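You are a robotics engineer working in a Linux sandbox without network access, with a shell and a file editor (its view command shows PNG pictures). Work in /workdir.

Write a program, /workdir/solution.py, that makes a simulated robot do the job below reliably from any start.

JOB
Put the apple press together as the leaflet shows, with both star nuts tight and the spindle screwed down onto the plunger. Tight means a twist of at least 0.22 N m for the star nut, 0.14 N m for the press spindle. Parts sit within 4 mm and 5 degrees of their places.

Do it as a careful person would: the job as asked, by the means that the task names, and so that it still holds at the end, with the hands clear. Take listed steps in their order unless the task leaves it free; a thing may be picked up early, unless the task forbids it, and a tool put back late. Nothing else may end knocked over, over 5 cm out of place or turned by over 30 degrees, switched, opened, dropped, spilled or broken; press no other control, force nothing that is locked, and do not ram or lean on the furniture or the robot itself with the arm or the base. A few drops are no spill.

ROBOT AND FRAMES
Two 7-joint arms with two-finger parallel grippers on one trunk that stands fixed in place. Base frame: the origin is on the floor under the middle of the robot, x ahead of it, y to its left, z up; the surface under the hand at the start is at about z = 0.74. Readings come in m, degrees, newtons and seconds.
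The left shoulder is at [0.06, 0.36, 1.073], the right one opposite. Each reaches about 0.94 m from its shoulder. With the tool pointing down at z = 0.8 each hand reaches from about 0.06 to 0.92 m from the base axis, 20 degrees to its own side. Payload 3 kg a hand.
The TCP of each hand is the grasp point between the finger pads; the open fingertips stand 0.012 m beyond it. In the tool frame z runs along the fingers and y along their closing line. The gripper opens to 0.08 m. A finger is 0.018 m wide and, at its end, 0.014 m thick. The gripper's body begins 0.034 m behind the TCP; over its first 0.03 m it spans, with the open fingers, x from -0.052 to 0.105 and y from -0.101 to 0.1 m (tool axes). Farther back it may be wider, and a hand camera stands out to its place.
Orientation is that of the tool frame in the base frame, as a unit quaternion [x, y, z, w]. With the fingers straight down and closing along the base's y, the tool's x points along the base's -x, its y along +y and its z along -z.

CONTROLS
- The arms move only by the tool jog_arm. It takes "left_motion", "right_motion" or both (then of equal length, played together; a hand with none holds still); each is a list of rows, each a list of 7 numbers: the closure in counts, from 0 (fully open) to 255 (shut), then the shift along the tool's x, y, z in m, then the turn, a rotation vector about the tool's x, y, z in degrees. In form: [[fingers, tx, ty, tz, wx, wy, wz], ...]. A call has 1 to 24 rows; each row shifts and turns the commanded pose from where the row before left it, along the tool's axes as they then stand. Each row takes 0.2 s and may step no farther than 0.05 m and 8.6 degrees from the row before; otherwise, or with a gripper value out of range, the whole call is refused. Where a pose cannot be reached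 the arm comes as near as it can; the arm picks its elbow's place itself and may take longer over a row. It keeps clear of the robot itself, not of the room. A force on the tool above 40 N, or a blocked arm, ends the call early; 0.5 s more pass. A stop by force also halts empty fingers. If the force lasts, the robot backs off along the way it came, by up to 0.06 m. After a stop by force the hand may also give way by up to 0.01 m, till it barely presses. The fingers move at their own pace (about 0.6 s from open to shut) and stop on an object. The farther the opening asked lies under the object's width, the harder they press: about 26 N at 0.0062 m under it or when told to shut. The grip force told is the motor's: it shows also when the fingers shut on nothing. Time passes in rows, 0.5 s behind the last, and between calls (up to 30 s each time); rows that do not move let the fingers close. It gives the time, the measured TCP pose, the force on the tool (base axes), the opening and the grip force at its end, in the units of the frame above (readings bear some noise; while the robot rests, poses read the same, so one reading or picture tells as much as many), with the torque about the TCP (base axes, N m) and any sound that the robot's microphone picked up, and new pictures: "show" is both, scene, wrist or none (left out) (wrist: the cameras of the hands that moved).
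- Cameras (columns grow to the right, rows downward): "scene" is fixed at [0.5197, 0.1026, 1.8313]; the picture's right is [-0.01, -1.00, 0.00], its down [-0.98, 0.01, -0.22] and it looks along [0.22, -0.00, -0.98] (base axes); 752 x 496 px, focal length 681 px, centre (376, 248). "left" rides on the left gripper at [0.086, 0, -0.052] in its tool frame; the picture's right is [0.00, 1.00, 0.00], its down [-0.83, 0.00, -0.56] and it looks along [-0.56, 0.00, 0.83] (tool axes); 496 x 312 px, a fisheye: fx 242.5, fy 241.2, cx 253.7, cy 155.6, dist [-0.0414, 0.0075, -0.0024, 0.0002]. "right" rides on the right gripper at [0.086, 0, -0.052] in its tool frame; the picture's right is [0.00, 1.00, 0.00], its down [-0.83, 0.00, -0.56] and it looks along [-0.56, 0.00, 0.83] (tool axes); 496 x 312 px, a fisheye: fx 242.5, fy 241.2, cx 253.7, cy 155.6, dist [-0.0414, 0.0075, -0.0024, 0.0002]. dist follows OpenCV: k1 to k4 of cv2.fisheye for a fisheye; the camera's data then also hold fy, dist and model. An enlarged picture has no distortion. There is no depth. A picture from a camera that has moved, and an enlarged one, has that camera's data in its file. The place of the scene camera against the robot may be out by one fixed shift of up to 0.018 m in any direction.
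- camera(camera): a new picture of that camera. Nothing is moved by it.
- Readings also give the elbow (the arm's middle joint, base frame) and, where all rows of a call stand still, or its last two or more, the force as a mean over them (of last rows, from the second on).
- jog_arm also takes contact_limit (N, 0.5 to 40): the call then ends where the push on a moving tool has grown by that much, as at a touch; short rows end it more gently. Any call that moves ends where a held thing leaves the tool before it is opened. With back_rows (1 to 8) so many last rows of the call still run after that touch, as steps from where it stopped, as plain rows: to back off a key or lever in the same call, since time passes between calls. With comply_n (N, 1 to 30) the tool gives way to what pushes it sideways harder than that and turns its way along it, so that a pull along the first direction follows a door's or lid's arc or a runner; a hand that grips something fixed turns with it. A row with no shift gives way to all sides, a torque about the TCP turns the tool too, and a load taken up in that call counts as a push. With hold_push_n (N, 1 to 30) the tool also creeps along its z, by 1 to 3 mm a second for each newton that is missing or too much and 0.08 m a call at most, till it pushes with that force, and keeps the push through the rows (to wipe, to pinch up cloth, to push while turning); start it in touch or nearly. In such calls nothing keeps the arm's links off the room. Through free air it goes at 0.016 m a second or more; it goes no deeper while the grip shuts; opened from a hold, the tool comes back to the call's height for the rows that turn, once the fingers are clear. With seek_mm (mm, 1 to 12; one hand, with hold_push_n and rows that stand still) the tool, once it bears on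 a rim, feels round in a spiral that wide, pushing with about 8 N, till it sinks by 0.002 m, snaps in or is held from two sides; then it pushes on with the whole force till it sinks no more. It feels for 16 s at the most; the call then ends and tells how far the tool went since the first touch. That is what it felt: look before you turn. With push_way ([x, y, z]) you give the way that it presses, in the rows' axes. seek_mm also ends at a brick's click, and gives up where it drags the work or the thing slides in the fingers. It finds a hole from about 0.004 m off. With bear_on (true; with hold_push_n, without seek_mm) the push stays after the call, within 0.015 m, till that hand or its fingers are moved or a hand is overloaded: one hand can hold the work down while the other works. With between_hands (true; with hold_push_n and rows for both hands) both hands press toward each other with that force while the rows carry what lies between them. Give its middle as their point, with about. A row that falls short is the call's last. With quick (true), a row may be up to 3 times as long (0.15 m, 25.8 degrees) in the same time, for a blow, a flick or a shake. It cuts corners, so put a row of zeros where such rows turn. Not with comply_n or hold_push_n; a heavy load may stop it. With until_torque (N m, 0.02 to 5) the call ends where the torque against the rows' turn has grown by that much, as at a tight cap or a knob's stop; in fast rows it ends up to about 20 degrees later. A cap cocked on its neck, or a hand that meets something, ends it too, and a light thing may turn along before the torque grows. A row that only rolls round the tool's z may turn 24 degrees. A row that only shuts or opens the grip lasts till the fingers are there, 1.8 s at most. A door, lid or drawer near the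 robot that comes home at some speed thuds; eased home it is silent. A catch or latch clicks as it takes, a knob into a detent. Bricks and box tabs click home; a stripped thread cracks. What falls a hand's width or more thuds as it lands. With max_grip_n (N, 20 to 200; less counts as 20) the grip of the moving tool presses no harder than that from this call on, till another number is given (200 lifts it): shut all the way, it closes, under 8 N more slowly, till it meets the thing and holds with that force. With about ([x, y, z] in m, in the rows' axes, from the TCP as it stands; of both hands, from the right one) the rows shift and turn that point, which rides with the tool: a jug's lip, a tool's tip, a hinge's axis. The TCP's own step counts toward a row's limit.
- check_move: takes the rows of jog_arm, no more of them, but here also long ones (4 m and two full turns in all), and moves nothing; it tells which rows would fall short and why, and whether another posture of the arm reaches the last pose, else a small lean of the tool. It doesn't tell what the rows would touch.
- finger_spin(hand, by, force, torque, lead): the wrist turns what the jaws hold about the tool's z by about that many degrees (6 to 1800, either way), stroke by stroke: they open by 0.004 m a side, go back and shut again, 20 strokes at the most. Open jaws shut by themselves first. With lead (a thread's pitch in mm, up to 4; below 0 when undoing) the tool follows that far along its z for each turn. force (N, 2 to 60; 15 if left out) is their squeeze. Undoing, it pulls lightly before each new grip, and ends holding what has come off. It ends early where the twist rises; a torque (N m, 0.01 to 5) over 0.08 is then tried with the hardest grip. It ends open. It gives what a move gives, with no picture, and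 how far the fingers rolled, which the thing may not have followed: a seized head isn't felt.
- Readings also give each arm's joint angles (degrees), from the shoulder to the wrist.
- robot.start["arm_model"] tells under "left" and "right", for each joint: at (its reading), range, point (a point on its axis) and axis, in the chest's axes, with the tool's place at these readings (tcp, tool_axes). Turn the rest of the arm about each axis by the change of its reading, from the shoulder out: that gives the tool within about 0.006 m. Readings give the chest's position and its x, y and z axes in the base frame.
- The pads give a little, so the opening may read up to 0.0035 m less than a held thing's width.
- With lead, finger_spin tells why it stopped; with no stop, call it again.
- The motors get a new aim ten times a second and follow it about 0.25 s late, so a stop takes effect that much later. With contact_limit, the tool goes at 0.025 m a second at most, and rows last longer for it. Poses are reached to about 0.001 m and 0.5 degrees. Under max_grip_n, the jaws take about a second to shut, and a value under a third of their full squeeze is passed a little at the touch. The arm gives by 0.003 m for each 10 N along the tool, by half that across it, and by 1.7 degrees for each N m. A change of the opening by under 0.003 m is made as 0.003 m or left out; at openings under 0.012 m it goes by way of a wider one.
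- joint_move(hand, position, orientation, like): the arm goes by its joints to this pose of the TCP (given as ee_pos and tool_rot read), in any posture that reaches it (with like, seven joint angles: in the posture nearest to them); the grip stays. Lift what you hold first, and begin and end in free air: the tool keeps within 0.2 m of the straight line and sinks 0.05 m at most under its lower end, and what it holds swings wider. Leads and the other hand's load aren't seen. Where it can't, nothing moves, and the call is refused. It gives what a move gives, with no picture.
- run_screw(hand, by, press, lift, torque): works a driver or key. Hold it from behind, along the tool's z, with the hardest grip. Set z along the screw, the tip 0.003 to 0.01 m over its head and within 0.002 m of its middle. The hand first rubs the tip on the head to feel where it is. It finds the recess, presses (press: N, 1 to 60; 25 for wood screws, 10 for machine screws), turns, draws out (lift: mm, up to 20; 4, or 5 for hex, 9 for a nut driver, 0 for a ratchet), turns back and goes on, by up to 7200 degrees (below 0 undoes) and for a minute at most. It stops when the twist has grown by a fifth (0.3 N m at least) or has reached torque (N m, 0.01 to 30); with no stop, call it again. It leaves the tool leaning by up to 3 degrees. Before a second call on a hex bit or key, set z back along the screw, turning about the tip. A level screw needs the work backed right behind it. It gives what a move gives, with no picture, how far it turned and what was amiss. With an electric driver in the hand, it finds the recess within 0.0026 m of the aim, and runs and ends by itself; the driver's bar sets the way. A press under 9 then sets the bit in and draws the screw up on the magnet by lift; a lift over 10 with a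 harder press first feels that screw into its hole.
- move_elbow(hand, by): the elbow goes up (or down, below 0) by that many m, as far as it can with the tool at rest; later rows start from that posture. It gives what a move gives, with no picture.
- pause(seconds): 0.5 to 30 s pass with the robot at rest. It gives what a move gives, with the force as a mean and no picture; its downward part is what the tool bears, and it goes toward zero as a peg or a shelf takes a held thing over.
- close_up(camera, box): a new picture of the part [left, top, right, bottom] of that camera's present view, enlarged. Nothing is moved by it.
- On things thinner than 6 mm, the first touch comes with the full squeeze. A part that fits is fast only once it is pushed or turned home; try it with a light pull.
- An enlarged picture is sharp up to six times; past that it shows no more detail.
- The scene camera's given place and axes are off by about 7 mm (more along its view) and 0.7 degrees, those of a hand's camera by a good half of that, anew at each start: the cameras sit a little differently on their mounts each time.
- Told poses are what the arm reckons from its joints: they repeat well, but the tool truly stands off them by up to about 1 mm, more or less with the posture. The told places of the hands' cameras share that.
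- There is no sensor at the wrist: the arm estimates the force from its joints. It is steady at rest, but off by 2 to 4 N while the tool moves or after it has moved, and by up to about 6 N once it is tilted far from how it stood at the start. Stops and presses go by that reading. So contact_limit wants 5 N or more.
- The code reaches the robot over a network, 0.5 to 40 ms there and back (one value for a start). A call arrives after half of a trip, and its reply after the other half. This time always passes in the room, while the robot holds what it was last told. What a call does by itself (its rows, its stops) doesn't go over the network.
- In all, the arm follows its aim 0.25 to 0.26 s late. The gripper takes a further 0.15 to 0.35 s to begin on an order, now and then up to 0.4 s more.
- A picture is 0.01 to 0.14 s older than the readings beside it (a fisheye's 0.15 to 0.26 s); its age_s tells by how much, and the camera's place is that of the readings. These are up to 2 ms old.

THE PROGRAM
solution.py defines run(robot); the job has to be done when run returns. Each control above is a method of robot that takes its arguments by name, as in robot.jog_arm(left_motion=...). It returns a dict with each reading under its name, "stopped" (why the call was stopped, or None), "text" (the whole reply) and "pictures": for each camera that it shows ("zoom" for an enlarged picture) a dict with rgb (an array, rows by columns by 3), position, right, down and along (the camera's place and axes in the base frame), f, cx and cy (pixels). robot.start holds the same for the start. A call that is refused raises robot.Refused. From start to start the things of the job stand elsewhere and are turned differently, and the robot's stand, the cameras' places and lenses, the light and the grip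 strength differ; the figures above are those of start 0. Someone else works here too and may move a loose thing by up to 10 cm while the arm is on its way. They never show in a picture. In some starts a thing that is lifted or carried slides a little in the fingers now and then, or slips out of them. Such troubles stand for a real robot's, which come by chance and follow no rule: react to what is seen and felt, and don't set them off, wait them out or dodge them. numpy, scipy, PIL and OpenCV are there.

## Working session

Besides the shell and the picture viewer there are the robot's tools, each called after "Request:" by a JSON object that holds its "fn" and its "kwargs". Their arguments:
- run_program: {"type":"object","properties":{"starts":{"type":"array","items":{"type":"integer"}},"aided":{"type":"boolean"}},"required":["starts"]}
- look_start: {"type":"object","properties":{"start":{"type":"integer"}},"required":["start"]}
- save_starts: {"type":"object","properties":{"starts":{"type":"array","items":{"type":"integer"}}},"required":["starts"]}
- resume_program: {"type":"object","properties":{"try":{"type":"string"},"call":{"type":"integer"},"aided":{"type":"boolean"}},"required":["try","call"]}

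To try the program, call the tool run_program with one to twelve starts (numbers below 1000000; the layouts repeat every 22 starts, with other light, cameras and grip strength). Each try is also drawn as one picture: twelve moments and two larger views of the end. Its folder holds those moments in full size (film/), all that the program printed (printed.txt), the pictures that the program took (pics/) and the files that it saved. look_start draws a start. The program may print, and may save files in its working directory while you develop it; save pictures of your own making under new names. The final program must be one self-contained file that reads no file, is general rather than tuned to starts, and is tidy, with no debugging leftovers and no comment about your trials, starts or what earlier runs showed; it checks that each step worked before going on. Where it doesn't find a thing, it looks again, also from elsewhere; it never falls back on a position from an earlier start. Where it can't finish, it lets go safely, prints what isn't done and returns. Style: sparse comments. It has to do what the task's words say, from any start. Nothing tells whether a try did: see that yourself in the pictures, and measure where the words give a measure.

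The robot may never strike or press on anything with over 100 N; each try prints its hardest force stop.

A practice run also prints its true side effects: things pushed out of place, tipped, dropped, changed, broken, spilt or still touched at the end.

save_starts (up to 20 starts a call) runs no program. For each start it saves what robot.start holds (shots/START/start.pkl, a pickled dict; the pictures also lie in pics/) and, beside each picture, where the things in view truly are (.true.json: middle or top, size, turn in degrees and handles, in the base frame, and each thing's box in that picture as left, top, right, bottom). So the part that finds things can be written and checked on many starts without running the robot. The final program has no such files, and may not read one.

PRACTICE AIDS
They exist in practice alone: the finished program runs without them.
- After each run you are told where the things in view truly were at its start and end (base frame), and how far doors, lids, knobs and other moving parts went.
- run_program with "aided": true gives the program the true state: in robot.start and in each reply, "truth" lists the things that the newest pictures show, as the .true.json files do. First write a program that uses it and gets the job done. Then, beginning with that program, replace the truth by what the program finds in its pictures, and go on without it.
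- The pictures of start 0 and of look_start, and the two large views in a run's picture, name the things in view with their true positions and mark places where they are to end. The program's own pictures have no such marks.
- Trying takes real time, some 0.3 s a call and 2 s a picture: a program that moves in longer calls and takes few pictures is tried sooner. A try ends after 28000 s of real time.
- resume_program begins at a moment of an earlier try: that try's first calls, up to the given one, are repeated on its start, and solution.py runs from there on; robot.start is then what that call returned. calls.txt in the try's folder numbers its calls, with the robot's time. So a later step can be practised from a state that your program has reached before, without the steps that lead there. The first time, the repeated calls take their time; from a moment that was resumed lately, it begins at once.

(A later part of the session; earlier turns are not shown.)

View /workdir/runs/026_start1/film.png

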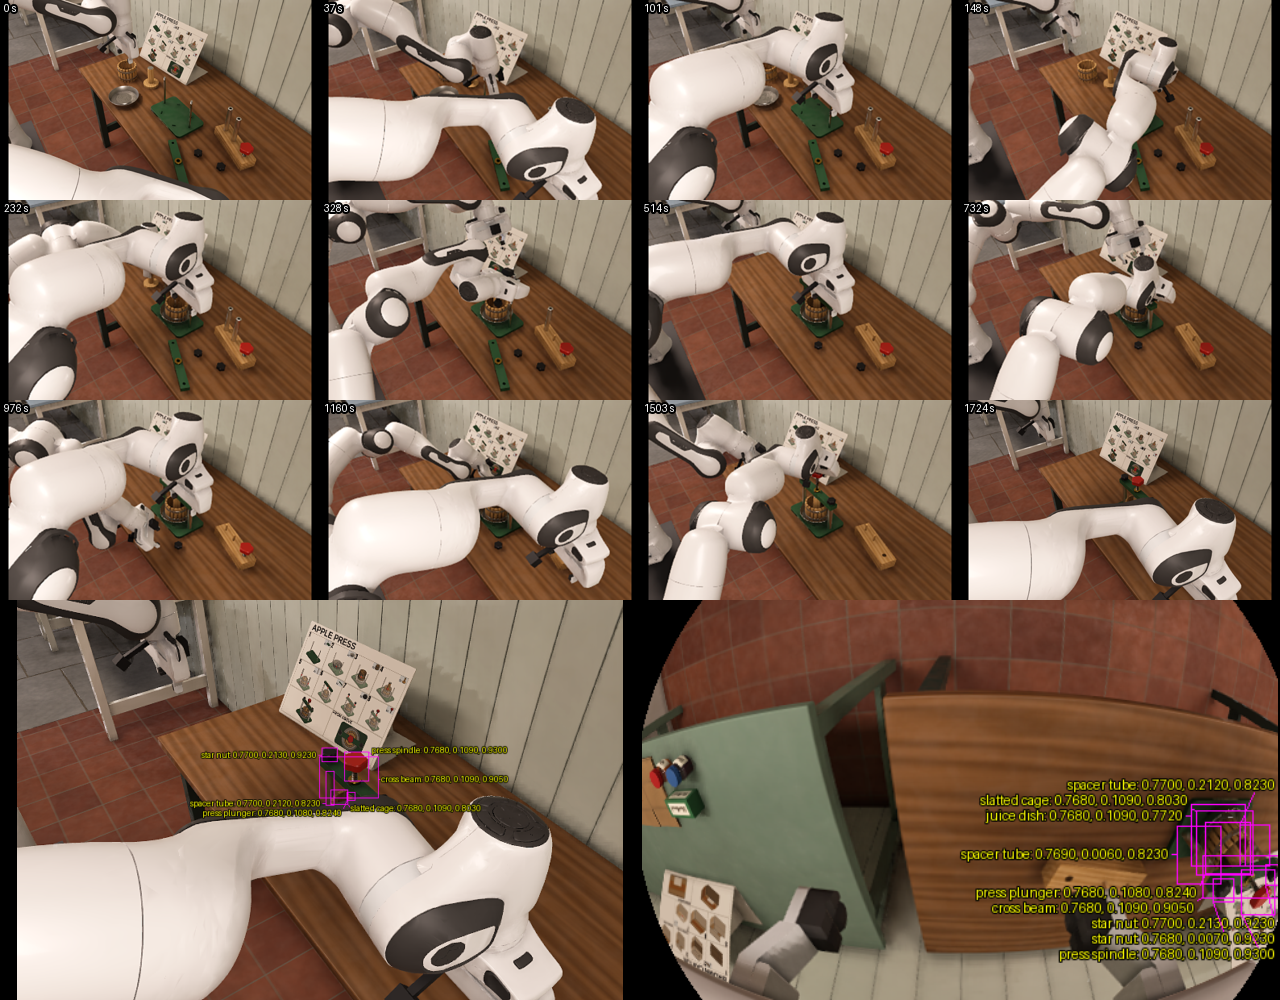

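```bash
cd /workdir && ls && wc -l src/*.py && cat src/a_head.py src/b_shapes.py src/c_parts.py
```

```text
build.sh
dev.py
m1.txt
m2.txt
mock.py
mont.py
mounts.pkl
mounts2.pkl
pics
rep.py
runs
shots
show.sh
showlog.py
solution.py
src
src_v1
start0
t1.py
t10.py
t11.py
t2.py
t3.py
t4.py
t5.py
t6.py
t7.py
t8.py
t9.py
truth.py
v
   122 src/a_head.py
   141 src/b_shapes.py
    80 src/c_parts.py
   219 src/d_vision.py
    38 src/e1.py
    58 src/e2.py
    20 src/e3.py
    26 src/e3b.py
    35 src/e4.py
    21 src/e5.py
    14 src/e6.py
    20 src/e7.py
    21 src/e8.py
    59 src/e9.py
   190 src/e_arm.py
   108 src/f_kit.py
   148 src/g_plan.py
   258 src/h_bench.py
   351 src/i_job.py
    27 src/x1.py
    16 src/x2.py
   138 src/xlib.py
   102 src/zdev.py
  2212 total
"""Assembles the apple press with two arms, guided by the wrist cameras."""
import collections
import functools
import itertools
import operator

import cv2
import numpy as np
from scipy.spatial.transform import Rotation

TABLE = 0.74
UP = np.array([0.0, 0.0, 1.0])
DOWN = np.diag([-1.0, 1.0, -1.0])
first = operator.itemgetter(0)


class Trouble(Exception):
    """A step did not work, but may be tried again."""


class GiveUp(Exception):
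    """The job cannot be finished."""


# ---------------------------------------------------------------- geometry

def turn(vector):
    return cv2.Rodrigues(np.array(vector, float))[0]


def rotvec(R):
    return Rotation.from_matrix(R).as_rotvec()


def rx(deg):
    return turn([np.radians(deg), 0, 0])


def ry(deg):
    return turn([0, np.radians(deg), 0])


def rz(deg):
    return turn([0, 0, np.radians(deg)])


def norm(v):
    return np.sqrt(np.einsum('...i,...i', v, v))


def unit(v):
    return v / np.maximum(norm(v), 1e-12)[..., None]


def heading(v):
    return np.degrees(np.arctan2(v[1], v[0]))


def wrap(angle, period=360):
    return (angle + period / 2) % period - period / 2


def span(low, high, step):
    return np.linspace(low, high, int(np.ceil((high - low) / step - 1e-9)) + 1)


def grid(*axes):
    return np.array(list(itertools.product(*axes)), float)


def square(half, step):
    return grid(span(-half, half, step), span(-half, half, step), [0])


def swing(a, b):
    """The smallest rotation that takes direction a to direction b."""
    axis = np.cross(a, b)
    return turn(unit(axis) * np.arctan2(norm(axis), a @ b))


def orient(yaw=0, tilt=0, roll=0):
    """Fingers leaning by tilt toward heading yaw; at roll 0 the camera is on the near side."""
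    return rz(yaw) @ ry(-tilt) @ DOWN @ rz(roll)


class Pose:
    def __init__(self, p=(0, 0, 0), R=np.eye(3)):
        self.p, self.R = np.array(p, float), R

    def __matmul__(self, other):
        return Pose(self.at(other.p), self.R @ other.R)

    def inverse(self):
        return Pose(-self.p @ self.R, self.R.T)

    def at(self, points):
        return np.asarray(points, float) @ self.R.T + self.p

    def local(self, points):
        return (points - self.p) @ self.R

    def moved(self, shift):
        return Pose(self.p + shift, self.R)

    def raised(self, height):
        return self.moved(UP * height)

    def turned(self, R, about):
        return Pose(about + R @ (self.p - about), R @ self.R)

    @property
    def axis(self):
        return self.R[:, 2]

    @property
    def yaw(self):
        return heading(self.R[:, 0])

    @property
    def lean(self):
        return np.degrees(np.arccos(np.clip(self.R[2, 2], -1, 1)))


# ---------------------------------------------------------------- shapes

def loop(points):
    """A closed outline as rows of point and tangent."""
    return np.hstack([points, unit(np.roll(points, -1, 0) - np.roll(points, 1, 0))])


def line(a, b, n):
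    a, b = np.asarray(a, float), np.asarray(b, float)
    return np.hstack([a + np.outer((np.arange(n) + 0.5) / n, b - a), np.tile(unit(b - a), (n, 1))])


def circle(r, z, x=0.0, lobes=0, depth=0.0):
    a = np.linspace(0, 2 * np.pi, 48 if lobes else int(np.clip(r * 1500, 16, 64)), endpoint=False)
    r = r - depth * (1 - np.cos(lobes * a)) / 2
    return loop(np.stack([x + r * np.cos(a), r * np.sin(a), np.full(len(a), z)], 1))


def rectangle(length, width, z, corner=0.0):
    sides = []
    for k, (a, b) in enumerate([(length / 2, width / 2), (width / 2, length / 2)] * 2):
        side = line([corner - a, b, z], [a - corner, b, z], int(np.clip(a * 240, 6, 30)))
        sides.append(np.hstack([side[:, :3] @ rz(90 * k).T, side[:, 3:] @ rz(90 * k).T]))
    return np.vstack(sides)


def outside(*gaps):
    gaps = np.stack(gaps)
    return np.sqrt((np.maximum(gaps, 0) ** 2).sum(0)) + np.minimum(gaps.max(0), 0)


class Drum:
    """An upright cylinder or cone, hollow if it has a wall."""

    def __init__(self, r, z0, z1, x=0.0, top=None, wall=None, outlined=True):
        self.r, self.z0, self.z1, self.x = r, z0, z1, x
        self.top, self.wall, self.outlined = top or r, wall, outlined
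        widest = max(r, self.top)
        self.bounds = np.array([[x - widest, -widest, z0], [x + widest, widest, z1]])

    def distance(self, P):
        z = P[..., 2]
        out = np.hypot(P[..., 0] - self.x, P[..., 1]) - np.interp(z, [self.z0, self.z1], [self.r, self.top])
        if self.wall:
            out = np.maximum(out, -out - self.wall)
        return outside(out, np.maximum(self.z0 - z, z - self.z1))

    def surface(self, spacing):
        rings = [(np.interp(z, [self.z0, self.z1], [self.r, self.top]), z) for z in span(self.z0, self.z1, spacing)]
        if not self.wall:
            rings += [(r, z) for z in (self.z0, self.z1) for r in span(0, self.r, spacing)[:-1]]
        return np.array([[self.x + r * np.cos(a / r), r * np.sin(a / r), z]
                         for r, z in rings if r for a in span(0, 2 * np.pi * r, min(spacing, r))[1:]])

    def outline(self, eye):
        reach = np.hypot(eye[0] - self.x, eye[1])
        if not self.outlined or reach < 1.5 * self.r:
            return []
        half = np.arccos(self.r / reach) * np.array([-1, 1])
        n = int(np.clip((self.z1 - self.z0) * 400, 3, 30))
        return [line([self.x + self.r * np.cos(a), self.r * np.sin(a), self.z0],
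                     [self.x + self.top * np.cos(a), self.top * np.sin(a), self.z1], n)
                for a in np.arctan2(eye[1], eye[0] - self.x) + half]


class Box:
    def __init__(self, x, y, z):
        self.bounds = np.sort([x, y, z]).T

    def distance(self, P):
        return outside(*np.moveaxis(np.maximum(self.bounds[0] - P, P - self.bounds[1]), -1, 0))

    def surface(self, spacing):
        P = grid(*(span(low, high, spacing) for low, high in self.bounds.T))
        return P[self.distance(P) > -1e-6]

    def outline(self, eye):
        return []


def slab(length, width, z0, z1):
    return Box((-length / 2, length / 2), (-width / 2, width / 2), (z0, z1))


class Shape:
    """Solids to keep clear of, edges to look for, and spots inside that show in a known colour."""

    def __init__(self, solids, edges=(), colour=None, spots=None, spacing=0.012):
        self.solids, self.edges, self.colour = solids, list(edges), colour
        self.spots = None if spots is None else spots[::len(spots) // 16 + 1, :3]
        corners = np.vstack([s.bounds for s in solids])
        self.bounds = np.array([corners.min(0), corners.max(0)])
        self.middle = self.bounds.mean(0)
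        self.surface = np.vstack([s.surface(spacing) for s in solids])
        self.radius = norm(self.surface - self.middle).max()

    def distance(self, P):
        return np.min([s.distance(P) for s in self.solids], 0)

    def contours(self, eye):
        return np.vstack(self.edges + [edge for s in self.solids for edge in s.outline(eye)])


class Thing:
    def __init__(self, shape, pose=None):
        self.shape, self.pose = shape, pose

    @property
    def middle(self):
        return self.pose.at(self.shape.middle)

    @property
    def surface(self):
        return self.pose.at(self.shape.surface)

    def clearance(self, P, limit):
        P = self.pose.local(P)
        low, high = self.shape.bounds
        P = P[((P > low - limit) & (P < high + limit)).all(-1)]
        return min(self.shape.distance(P).min(), limit) if len(P) else limit

    def gap(self, other, limit=0.04):
        if norm(self.middle - other.middle) > self.shape.radius + other.shape.radius + limit:
            return limit
        return min(self.clearance(other.surface, limit), other.clearance(self.surface, limit))

    def hides(self, P, eye):
        P, eye = self.pose.local(P), self.pose.local(eye)
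        length = norm(eye - P)
        ray = (eye - P) / length[:, None] + 1e-12
        crossings = (self.shape.bounds[:, None] - P) / ray
        near, far = np.maximum(crossings.min(0).max(1), 0.001), np.minimum(crossings.max(0).min(1), length - 0.02)
        hidden = near < far
        if hidden.any():
            near, far = near[hidden, None], far[hidden, None]
            steps = np.minimum(near + 0.0006 + np.r_[0, np.arange(0.0015, (far - near).max(), 0.003)], far)
            path = P[hidden, None] + ray[hidden, None] * steps[..., None]
            hidden[hidden] = (self.shape.distance(path) < -0.0004).any(1)
        return hidden


# Tests on log(red / green), log(green / blue) and brightness against the picture's median.
COLOURS = {
    'green': lambda rg, gb, v: (rg < 0.0) & (gb > 0.1),
    'red': lambda rg, gb, v: rg > 0.8,
    'black': lambda rg, gb, v: (v < 0.8) & (abs(rg - 0.1) < 0.2) & (gb < 0.33),
    'steel': lambda rg, gb, v: (v > 0.5) & (abs(rg - 0.1) < 0.15) & (gb < 0.33),
    'wood': lambda rg, gb, v: (gb - rg > 0.13) & (rg > 0.1) & (gb > 0.3),
    'paper': lambda rg, gb, v: (v > 1.2) & (abs(rg - 0.1) < 0.15) & (gb < 0.33),
}
RADII = (2, 3, 5, 8, 12)

ROD_X, ROD_TOP, PLATE = 0.1025, 0.184, 0.017
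PEGS, SOCKETS, BLOCK_TOP = (-0.075, -0.01, 0.01, 0.075), (-0.075, 0.075), 0.045
ENDS = (-ROD_X, ROD_X)

BASE = Shape(
    [slab(0.249, 0.159, 0, 0.0156)] + [Drum(0.00425, PLATE, 0.168, x) for x in ENDS]
    + [Drum(0.00495, 0.168, 0.183, x) for x in ENDS]
    + [Box((0.046 * a, 0.059 * a), (0.046 * b, 0.059 * b), (PLATE, 0.025)) for a in (-1, 1) for b in (-1, 1)],
    [rectangle(0.249, 0.159, 0.0156, 0.02)] + [circle(0.0039, ROD_TOP, x) for x in ENDS]
    + [circle(0.00495, 0.168, x) for x in ENDS],
    'green', rectangle(0.22, 0.13, 0.01))
BLOCK = Shape(
    [slab(0.22, 0.07, 0, BLOCK_TOP)] + [Drum(0.005, BLOCK_TOP, 0.08, x, outlined=False) for x in PEGS],
    [rectangle(0.22, 0.07, BLOCK_TOP), rectangle(0.22, 0.07, 0)],
    'wood', rectangle(0.19, 0.04, 0.035))
LEAFLET = Shape([slab(0.42, 0.297, -0.008, 0)], [rectangle(0.42, 0.297, 0)], 'paper', rectangle(0.38, 0.26, 0), 0.03)
DISH = Shape(
    [Drum(0.0695, 0, 0.03, top=0.08, wall=0.0025, outlined=False), Drum(0.069, 0, 0.0035, outlined=False),
     Drum(0.0445, 0.004, 0.0087, top=0.0415, outlined=False)],
    [circle(0.0799, 0.0301), circle(0.0683, 0.0041), circle(0.0418, 0.0091), circle(0.0449, 0.0041)],
    'steel', circle(0.055, 0.002))
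CAGE = Shape(
    [Drum(0.0546, 0, 0.084, wall=0.008)],
    [circle(0.0546, 0.0841), circle(0.0465, 0.0841), circle(0.0465, 0), circle(0.0557, 0.0718), circle(0.0557, 0.0222)],
    'wood', circle(0.05, 0.08))
PLUNGER = Shape(
    [Drum(0.044, 0, 0.013), Drum(0.0171, 0.014, 0.113)],
    [circle(0.044, 0.013), circle(0.044, 0.0005), circle(0.016, 0.1145), circle(0.0171, 0.014), circle(0.0171, 0.113)],
    'wood', circle(0.034, 0.008))
TUBE = Shape(
    [Drum(0.0103, 0, 0.133, wall=0.0045)],
    [circle(r, z) for r in (0.0103, 0.0058) for z in (0, 0.133)])
BEAM = Shape(
    [slab(0.244, 0.036, 0, 0.022), Drum(0.0148, 0.022, 0.0297)],
    [rectangle(0.244, 0.036, 0.0217), rectangle(0.244, 0.036, 0), circle(0.0148, 0.03), circle(0.0071, 0.03)]
    + [circle(0.0056, z, x) for x in ENDS for z in (0, 0.022)]
    + [line([x, y, 0], [x, y, 0.022], 5) for x in (-0.122, 0.122) for y in (-0.018, 0.018)],
    'green', np.vstack([line([0.025 * s, 0, 0.011], [0.09 * s, 0, 0.011], 7) for s in (-1, 1)]))
NUT = Shape(
    [Drum(0.0162, 0.006, 0.0215, outlined=False), Drum(0.01, 0, 0.006, wall=0.005)],
    [circle(0.0185, z, 0, 6, 0.0025) for z in (0.0062, 0.019)] + [circle(0.0157, 0.0222, 0, 6, 0.0021)]
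    + [circle(0.01, 0), circle(0.005, 0)],
    'black', circle(0.009, 0.014))
SPINDLE = Shape(
    [Drum(0.0245, 0.078, 0.0955, outlined=False), Drum(0.0063, 0.012, 0.075), Drum(0.005, 0, 0.012)],
    [circle(0.0277, z, 0, 5, 0.0037) for z in (0.0779, 0.0928)] + [circle(0.0249, 0.096, 0, 5, 0.0034), circle(0.005, 0)],
    'red', circle(0.015, 0.087))

PALM = Shape([Box((-0.024, 0.024), (-0.101, 0.101), (-0.07, -0.034)), Box((-0.032, 0.032), (-0.104, 0.104), (-0.115, -0.07))])
BRACKET = Shape([Box((0, x), (-0.022, 0.022), (-0.085, z)) for x, z in ((0.078, -0.035), (0.092, -0.044), (0.106, -0.056))]
                + [Box((-0.052, 0), (-0.035, 0.035), (-0.095, -0.04))])
WRIST = Shape([Drum(0.052, -0.29, -0.115)], spacing=0.02)
FOREARM = Shape([Drum(0.065, -0.06, 0.39)], spacing=0.025)


@functools.cache
def finger_shape(width):
    solids, edges = [], []
    for s in (-1, 1):
        def y(out):
            return s * (width / 2 + out)
        solids += [Box((-0.0087, 0.0087), (y(0), y(0.014)), (-0.005, 0.0115)),
                   Box((-0.01, 0.01), (y(0.0105), y(0.028)), (-0.034, -0.0075))]
        edges += [line([0.00875, y(0.002), 0.0097], [0.00875, y(0.009), 0.0097], 8),
                  line([0.00875, y(0.0088), -0.004], [0.00875, y(0.0087), 0.008], 12),
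                  line([-0.00875, y(0.0015), -0.005], [-0.00875, y(0.0085), -0.005], 8)]
    return Shape(solids, edges, spacing=0.007)
```

```bash
cd /workdir && cat src/d_vision.py src/e_arm.py
```

```text
# ---------------------------------------------------------------- vision

class View:
    """An enlarged wrist picture.

    mount corrects that hand's camera (shift and turn, tool axes) and shift the arm's reckoning of its place;
    views share these arrays where they share the error.
    """

    def __init__(self, picture, tool, width, mount, shift, screens=()):
        self.tool, self.mount, self.shift = tool, mount, shift
        axes = np.array([picture['right'], picture['down'], picture['along']]).T
        self.told = tool.inverse() @ Pose(picture['position'], axes)
        self.fingers = Thing(finger_shape(round(width, 4)), tool)
        self.screens = [self.fingers, Thing(PALM, tool), *screens]
        self.f, self.centre = picture['f'], np.array([picture['cx'], picture['cy']])
        self.rgb = cv2.GaussianBlur(picture['rgb'].astype(np.float32), (0, 0), 1.1)
        self.size = np.array(self.rgb.shape[1::-1])
        self.within = np.pad(np.ones(self.size[::-1] - 6, bool), 3)
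        self.gradient = np.gradient(np.sqrt(self.rgb + 10), axis=(1, 0))
        self.grain = np.median(norm(np.hypot(*self.gradient))) + 0.02
        self.maps = {}

    @property
    def camera(self):
        mounted = Pose(self.told.p + self.mount[:3], turn(self.mount[3:]) @ self.told.R)
        return (self.tool @ mounted).moved(self.shift)

    def project(self, P):
        Q = self.camera.local(P)
        return self.centre + self.f * Q[..., :2] / np.maximum(Q[..., 2:], 1e-3)

    def inside(self, uv):
        return ((uv > 3) & (uv < self.size - 4)).all(-1)

    def pixels(self, P, shifts):
        """Flat pixel numbers of the points under each shift; what is out of the picture falls on its border."""
        camera = self.camera
        x, y, z = (np.float32(s)[:, None] + np.float32(q) for q, s in zip(camera.local(P).T, (shifts @ camera.R).T))
        scale = np.float32(self.f) / np.maximum(z, 1e-3)
        u, v = ((c * scale + np.float32(middle + 0.5)).clip(0, int(size) - 1).astype(np.int32)
                for c, middle, size in zip((x, y), self.centre, self.size))
        return v * np.int32(self.size[0]) + u

    def shows(self, P, things):
        eye = self.camera.p
        shown = self.inside(self.project(P))
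        for thing in [*things, *self.screens]:
            if shown.any():
                shown[shown] = ~thing.hides(P[shown], eye)
        return shown

    def contours(self, thing, others=(), most=1000):
        """The points of a thing's edges that this picture can show, in the thing's frame."""
        E = thing.shape.contours(thing.pose.local(self.camera.p))
        E = E[::len(E) // most + 1]
        return E[self.shows(thing.pose.at(E[:, :3]), [thing, *others])]

    def normals(self, P, tangents):
        uv = self.project(P)
        return uv, unit(self.project(P + 1e-4 * tangents) - uv)[:, ::-1] * [-1, 1]

    def edge(self, gx, gy, nx, ny):
        """The colour step across a normal, in units of the picture's grain; steps aslant count little."""
        across, along = ((gx * nx + gy * ny) ** 2).sum(-1), ((gy * nx - gx * ny) ** 2).sum(-1)
        return np.sqrt(across) * (across / (across + along + 1e-9)) ** 3 / self.grain

    def match(self, P, tangents, reach):
        """For each point: pixels to the likeliest edge, its strength, and pixels per metre of shift."""
        uv, normal = self.normals(P, tangents)
        offsets = np.arange(-reach - 1, reach + 2)
        at = uv[:, None] + offsets[:, None] * normal[:, None]
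        beside = [(at + k * normal[:, None, ::-1] * [-1, 1]).astype(np.float32) for k in (-2, 0, 2)]
        gx, gy = (np.mean([cv2.remap(g, b, None, cv2.INTER_LINEAR) for b in beside], 0) for g in self.gradient)
        step = self.edge(gx, gy, *normal.T[..., None, None])
        before, here, after = step[:, :-2], step[:, 1:-1], step[:, 2:]
        peaks = saturate(here) * ((here >= before) & (here > after))
        best = np.arange(len(P)), (peaks * here ** 0.3 * np.exp(-(offsets[1:-1] / reach) ** 2)).argmax(1)
        fine = (after - before)[best] / np.maximum(2 * (2 * here - before - after)[best], 1e-9)
        gain = np.stack([((self.project(P + 1e-5 * e) - uv) * normal).sum(1) for e in np.eye(3)], 1) / 1e-5
        return offsets[best[1] + 1] + np.clip(fine, -0.5, 0.5), peaks[best], gain

    def edges_near(self, radius):
        """For twelve directions, the strongest edge within radius pixels, less a share of the clutter."""
        if radius not in self.maps:
            disc = cv2.getStructuringElement(cv2.MORPH_ELLIPSE, (2 * radius + 1,) * 2)
            maps = np.array([cv2.dilate(saturate(self.edge(*self.gradient, np.cos(a), np.sin(a))), disc)
                             for a in np.arange(12) * np.pi / 12])
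            self.maps[radius] = np.float32((maps - 0.6 * maps.mean(0)) * self.within).ravel()
        return self.maps[radius]

    def coloured(self, colour):
        if colour not in self.maps:
            r, g, b = np.log(self.rgb + 5).transpose(2, 0, 1)
            self.maps[colour] = (COLOURS[colour](r - g, g - b, np.exp(g - np.median(g))) & self.within).ravel()
        return self.maps[colour]

    def tint(self, shape, pose, shifts=np.zeros((1, 3))):
        """For each shift, the share of the shape's spots that have its colour."""
        at = self.pixels(pose.at(shape.spots), shifts)
        return self.coloured(shape.colour)[at].sum(1) / np.maximum(self.within.ravel()[at].sum(1), len(shape.spots) / 3)


def saturate(step):
    return step ** 2 / (step ** 2 + 6)


def balance(normals):
    """Weights by which the few edges across a long thing count as much as the many along it."""
    spread = normals.T @ normals / len(normals) + 0.05 * np.eye(normals.shape[1])
    weights = (normals @ np.linalg.inv(spread) * normals).sum(1)
    return weights / weights.mean()


def fit(views, thing, slack, marks=(), screens=(), reaches=(8, 5, 3, 2), drift=0.0, mounts=False):
    """Move a thing till its edges lie on those in the views; returns how well they do (0 to 1).

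    slack holds the expected errors of its pose (three shifts, three turns). The arms' reckoning may drift
    against the marks, which are things of known pose. With mounts, the cameras' corrections are found too.
    """
    pose_change = np.zeros(6)
    unknowns = [(pose_change, slack)] + [(v.shift, [drift] * 3) for v in views if drift]
    unknowns += [(v.mount, [0.004] * 3 + [0.007] * 3) for v in views if mounts]
    unknowns = list({id(u[0]): u for u in unknowns}.values())
    starts = dict(zip([id(u[0]) for u in unknowns], np.cumsum([0] + [len(u[0]) for u in unknowns])))
    spread = np.concatenate([u[1] for u in unknowns]) + 1e-9
    seen, quality = {}, 0.0
    for reach in np.repeat(reaches, 2):
        rows, errors, weights, own = [], [], [], []
        for view in views:
            for body in [thing, *marks] + [view.fingers] * (mounts and int(reach) < 7):
                key = view, body, reach > 3
                if key not in seen:
                    seen[key] = view.contours(body, [t for t in (thing, *marks, *screens) if t is not body])
                if not len(seen[key]):
                    continue
                P = body.pose.at(seen[key][:, :3]) + view.shift * (body is view.fingers)
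                error, weight, gain = view.match(P, seen[key][:, 3:] @ body.pose.R.T, reach)
                J = np.zeros((len(P), len(spread)))
                if body is thing:
                    J[:, :6] = np.hstack([gain, np.cross(P - body.pose.p, gain)])
                    own.append(weight * (abs(error) < 1.8) * balance(unit(gain)))
                if drift and body is not view.fingers:
                    J[:, starts[id(view.shift)] + np.arange(3)] = -gain
                if mounts:
                    lever = np.cross(P - view.camera.p, gain)
                    J[:, starts[id(view.mount)] + np.arange(6)] = -np.hstack([gain @ view.tool.R, lever @ view.tool.R])
                rows.append(J * spread)
                errors.append(error)
                weights.append(weight)
        if sum(map(len, own)) < 12:
            return 0.0
        quality = np.concatenate(own).mean()
        J, error, weight = np.vstack(rows), np.concatenate(errors), np.concatenate(weights)
        sofar = np.concatenate([u[0] for u in unknowns]) / spread
        step = np.zeros(len(spread))
        for _ in range(5):
            w = 0.3 * weight / (1 + ((error - J @ step) / (0.6 * reach)) ** 2) ** 2
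            step = np.linalg.solve(J.T * w @ J + np.eye(len(step)), J.T @ (w * error) - sofar)
        step *= spread
        thing.pose = Pose(thing.pose.p + step[:3], turn(step[3:6]) @ thing.pose.R)
        for values, _ in unknowns:
            values += step[starts[id(values)]:][:len(values)]
    return quality


def scan(views, shape, seeds, shifts, tolerance, screens=()):
    """For each seed pose, the shift that suits the views best; as (score, pose), best first."""
    def tints(seed, tried):
        return np.max([v.tint(shape, seed, tried) for v in views], 0) if shape.colour else np.ones(len(tried))

    found = []
    for seed in seeds:
        if len(shifts) > 200 and tints(seed, shifts[::7]).max() < 0.3:
            continue
        tint = tints(seed, shifts)
        kept = shifts[tint > 0.4]
        if not len(kept):
            continue
        middle = kept.mean(0)
        total, count = 0.0, 0
        for view in views:
            E = view.contours(Thing(shape, seed.moved(middle)), screens, 110)
            if len(E) < 12:
                continue
            P = seed.at(E[:, :3])
            normal = view.normals(P + middle, E[:, 3:] @ seed.R.T)[1]
            direction = np.rint(np.arctan2(normal[:, 1], normal[:, 0]) * 12 / np.pi).astype(int) % 12
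            radius = tolerance * view.f / norm(P.mean(0) + middle - view.camera.p)
            maps = view.edges_near(min(RADII, key=lambda r: abs(r - radius)))
            total = total + maps[view.pixels(P, kept) + np.int32(direction * view.within.size)] @ np.float32(balance(normal))
            count += len(E)
        if count:
            score = total / (count + 15) + 0.2 * tint[tint > 0.4]
            found.append((score.max(), seed.moved(kept[score.argmax()])))
    return sorted(found, key=first, reverse=True)


def exposure(views, thing, screens):
    """The largest share of a thing's edges that one of the views can show."""
    return max(len(v.contours(thing, screens)) / len(thing.shape.contours(thing.pose.local(v.camera.p))) for v in views)


def rate(views, thing, slack, screens=(), **options):
    """Fit a thing and tell how sure that is, from its edges, its colour and how much of it shows."""
    quality = fit(views, thing, slack, screens=screens, **options) * min(1.0, exposure(views, thing, screens) / 0.25)
    if thing.shape.colour:
        quality *= min(1.0, 0.3 + max(v.tint(thing.shape, thing.pose)[0] for v in views))
    return quality


def recognise(views, shape, seeds, shifts, tolerance, slack, screens=(), tries=5):
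    """The best fitting pose around the seeds, as (quality, pose)."""
    rated = [(0.0, None)]
    for _, pose in scan(views, shape, seeds, shifts, tolerance, screens)[:tries]:
        thing = Thing(shape, pose)
        rated.append((rate(views, thing, slack, screens), thing.pose))
    return max(rated, key=first)


# ---------------------------------------------------------------- arms

OPEN = 0.08
CAMERA = Pose([0.086, 0, -0.052], np.array([[0, 1, 0], [-0.8274, 0, -0.5615], [-0.5615, 0, 0.8274]]).T)
UPPER_ARM, LOWER_ARM = 0.3266, 0.3928


def facing(point, distance, R):
    """The tool pose whose camera has the point straight ahead."""
    return Pose(point - R @ CAMERA.at([0, 0, distance]), R)


def backed(tool, distance):
    return tool.moved(-distance * tool.axis)


class Arm:
    def __init__(self, robot, side):
        self.robot, self.side = robot, side
        self.sign = 1 if side == 'left' else -1
        self.shoulder = np.add(robot.start['chest position'], robot.start['arm_model'][side]['point'][0])
        self.lens = robot.start['pictures'][side]
        self.read(robot.start)
        self.aim = self.pose
        self.opening = OPEN
        self.mount = np.zeros(6)
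        self.shift = self.other = None
        self.load = self.grasp = self.grip = None

    def read(self, reply):
        def value(name):
            return reply[f'{self.side}_{name}']
        self.pose = Pose(value('ee_pos'), Rotation.from_quat(value('tool_rot')).as_matrix())
        self.width, self.moment, self.stopped = value('width'), np.array(value('moment')), reply.get('stopped')

    def wrist(self, tool):
        out = unit((tool.p - 0.207 * tool.axis - self.shoulder) * [1, 1, 0])
        return tool.p - 0.207 * tool.axis - 0.088 * swing(-UP, tool.axis) @ out

    def spare_reach(self, tool):
        return UPPER_ARM + LOWER_ARM - norm(self.wrist(tool) - self.shoulder)

    def roll(self, tool):
        """The last joint's angle from the middle of its range."""
        level = DOWN @ swing(tool.axis, -UP) @ tool.R
        return wrap(heading(level[:, 0]) + heading(tool.p - self.shoulder) - 45 * self.sign)

    def reaches(self, tool):
        return 0.004 < self.spare_reach(tool) < 0.42 and abs(self.roll(tool)) < 150

    def strain(self, tool):
        """How awkward a tool pose is for the arm."""
        out = unit((tool.p - self.shoulder) * [1, 1, 0])
        lean = min(tool.axis @ out, 0) ** 2 + np.cross(out, tool.axis)[2] ** 2
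        return 2 * lean + 0.6 * (self.roll(tool) / 150) ** 4 + 10 * max(0.03 - self.spare_reach(tool), 0)

    def links(self, tool, width):
        """Fingers, palm, camera bracket, wrist and forearm."""
        wrist = self.wrist(tool)
        reach = min(norm(wrist - self.shoulder), UPPER_ARM + LOWER_ARM - 1e-6)
        back = unit(self.shoulder - wrist)
        along = (reach ** 2 + LOWER_ARM ** 2 - UPPER_ARM ** 2) / (2 * reach)
        elbow = along * back + np.sqrt(max(LOWER_ARM ** 2 - along ** 2, 0)) * unit(UP - back * back[2])
        hand = [Thing(shape, tool) for shape in (finger_shape(round(width, 3)), PALM, BRACKET, WRIST)]
        return hand + [Thing(FOREARM, Pose(wrist, swing(UP, unit(elbow))))]

    def sweep(self, start, corners, goal, about=(0, 0, 0), step=0.04):
        """Poses along which the tool's point about passes the corners; the last joint stays off its stops."""
        points = np.array([start.at(about), *corners, goal.at(about)])
        lengths = norm(np.diff(points, axis=0)) + 1e-6
        turning = lengths * (norm(np.diff(points, axis=0)[:, :2]) > 0.3 * lengths)
        turning = turning / turning.sum() if turning.any() else lengths / lengths.sum()
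        leans = [rotvec(swing(-UP, pose.axis)) for pose in (start, goal)]
        rolls = [self.roll(pose) - heading(pose.p - self.shoulder) + 45 * self.sign for pose in (start, goal)]
        if abs(wrap(rolls[1] - rolls[0])) < 20:
            rolls[1] = rolls[0] + wrap(rolls[1] - rolls[0])
        angle = abs(rolls[1] - rolls[0]) + np.degrees(norm(leans[1] - leans[0]))
        poses, done = [], 0.0
        for a, b, length, share in zip(points, points[1:], lengths, turning):
            n = int(np.ceil((length + np.radians(angle * share) * norm(np.array(about))) / step))
            n = max(n, int(np.ceil(angle * share / 8)))
            poses += poses[-1:]
            for t in np.arange(1, n + 1) / n:
                u = done + share * t
                R = turn(leans[0] + u * (leans[1] - leans[0])) @ DOWN @ rz(rolls[0] + u * (rolls[1] - rolls[0]))
                poses.append(Pose(a + t * (b - a) - R @ about, R))
            done += share
        return poses

    def rows(self, poses):
        counts = int(np.clip(round(255 * (1 - self.opening / OPEN)), 0, 255))
        steps = [a.inverse() @ b for a, b in zip([self.aim] + poses, poses)]
        return {self.side + '_motion': [[counts, *map(float, s.p), *map(float, np.degrees(rotvec(s.R)))] for s in steps]}

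    def can_follow(self, poses):
        try:
            return 'fall short' not in self.robot.check_move(**self.rows(poses[::-(len(poses) // 24 + 1)][::-1]))['text']
        except self.robot.Refused:
            return False

    def follow(self, poses, **options):
        """Run through the poses; returns whether a touch or a twist ended that early."""
        poses = poses + poses[-1:] * 2
        while poses:
            batch, poses = poses[:24], poses[24:]
            self.read(self.robot.jog_arm(**self.rows(batch), **options))
            self.shift = None
            if self.stopped:
                way = unit(batch[-1].p - self.aim.p)
                on_line = Pose(self.aim.p + way * (way @ (self.pose.p - self.aim.p)), self.aim.R)
                self.aim = on_line if 'contact_limit' in options and 'left the tool' not in self.stopped else self.pose
            else:
                self.aim = batch[-1]
            self.carry()
            if self.stopped:
                return True
        return False

    def carry(self):
        if not self.load:
            return
        if self.width < self.grasp.width * 0.4:
            part, self.load = self.load, None
            part.lose(self.pose @ self.grip)
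            raise Trouble(f'the {part.name} slipped out of the {self.side} hand')
        self.load.pose = self.pose @ self.grip

    def move(self, goal, step=0.02, **options):
        return self.follow(self.sweep(self.aim, [], goal, step=step), **options)

    def feel(self, goal, step, limit=6):
        """Move gently; returns whether something is in the way. A single stop may be the force reading's noise."""
        for attempt in range(8):
            before = self.pose.p
            if not self.move(goal, min(step, 0.002) if attempt else step, contact_limit=limit):
                return False
            if norm(self.pose.p - before) < 0.0012:
                break
        return True

    def arrive(self, goal):
        """After a move through free air: take out what the aim is off by."""
        for _ in range(2):
            if norm(self.pose.p - goal.p) < 0.002 and norm(rotvec(self.pose.R.T @ goal.R)) < 0.015:
                return
            self.rest()
            self.aim = self.pose
            if norm(self.pose.p - goal.p) > 0.015:
                break
            self.move(goal)
        if norm(self.pose.p - goal.p) > 0.005:
            raise Trouble(f'the {self.side} hand fell short of its goal')

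    def settle(self, goal, point):
        """Bring a point of the tool to within a few tenths of a millimetre of where goal has it."""
        self.move(goal, 0.01)
        for _ in range(5):
            error = goal.at(point) - self.pose.at(point)
            if norm(error[:2]) < 0.0003 or norm(error) > 0.005:
                break
            self.move(self.aim.moved(error * [0.7, 0.7, 0.3]))

    def set_opening(self, opening):
        self.opening = opening
        self.follow([self.aim])

    def rest(self, seconds=0.6):
        self.read(self.robot.pause(seconds=seconds))
        self.carry()

    def look(self, points, margin=0.03):
        """An enlarged picture around the points."""
        if self.shift is None:
            self.rest()
            self.shift = np.zeros(3)
        Q = (self.pose @ CAMERA).local(np.atleast_2d(points))
        angle = np.arctan2(norm(Q[:, :2]), Q[:, 2])
        uv = unit(Q[:, :2]) * (self.lens['f'] * angle * (1 + self.lens['dist'][0] * angle ** 2))[:, None]
        size = np.array(self.lens['rgb'].shape[1::-1])
        uv = np.clip(uv + [self.lens['cx'], self.lens['cy']], 0, size)
        half = np.clip(np.ptp(uv, axis=0).max() / 2 + margin * self.lens['f'] / norm(Q).mean(), 30, size.min() / 2 - 1)
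        middle = np.clip((uv.min(0) + uv.max(0)) / 2, half, size - half)
        reply = self.robot.close_up(camera=self.side, box=[*map(float, middle - half), *map(float, middle + half)])
        screens = self.other.links(self.other.pose, self.other.width)
        return View(reply['pictures']['zoom'], self.pose, self.width, self.mount, self.shift, screens)

    def look_ahead(self, margin):
        return self.look((self.pose @ CAMERA).at([0, 0, 0.4]), margin)
```

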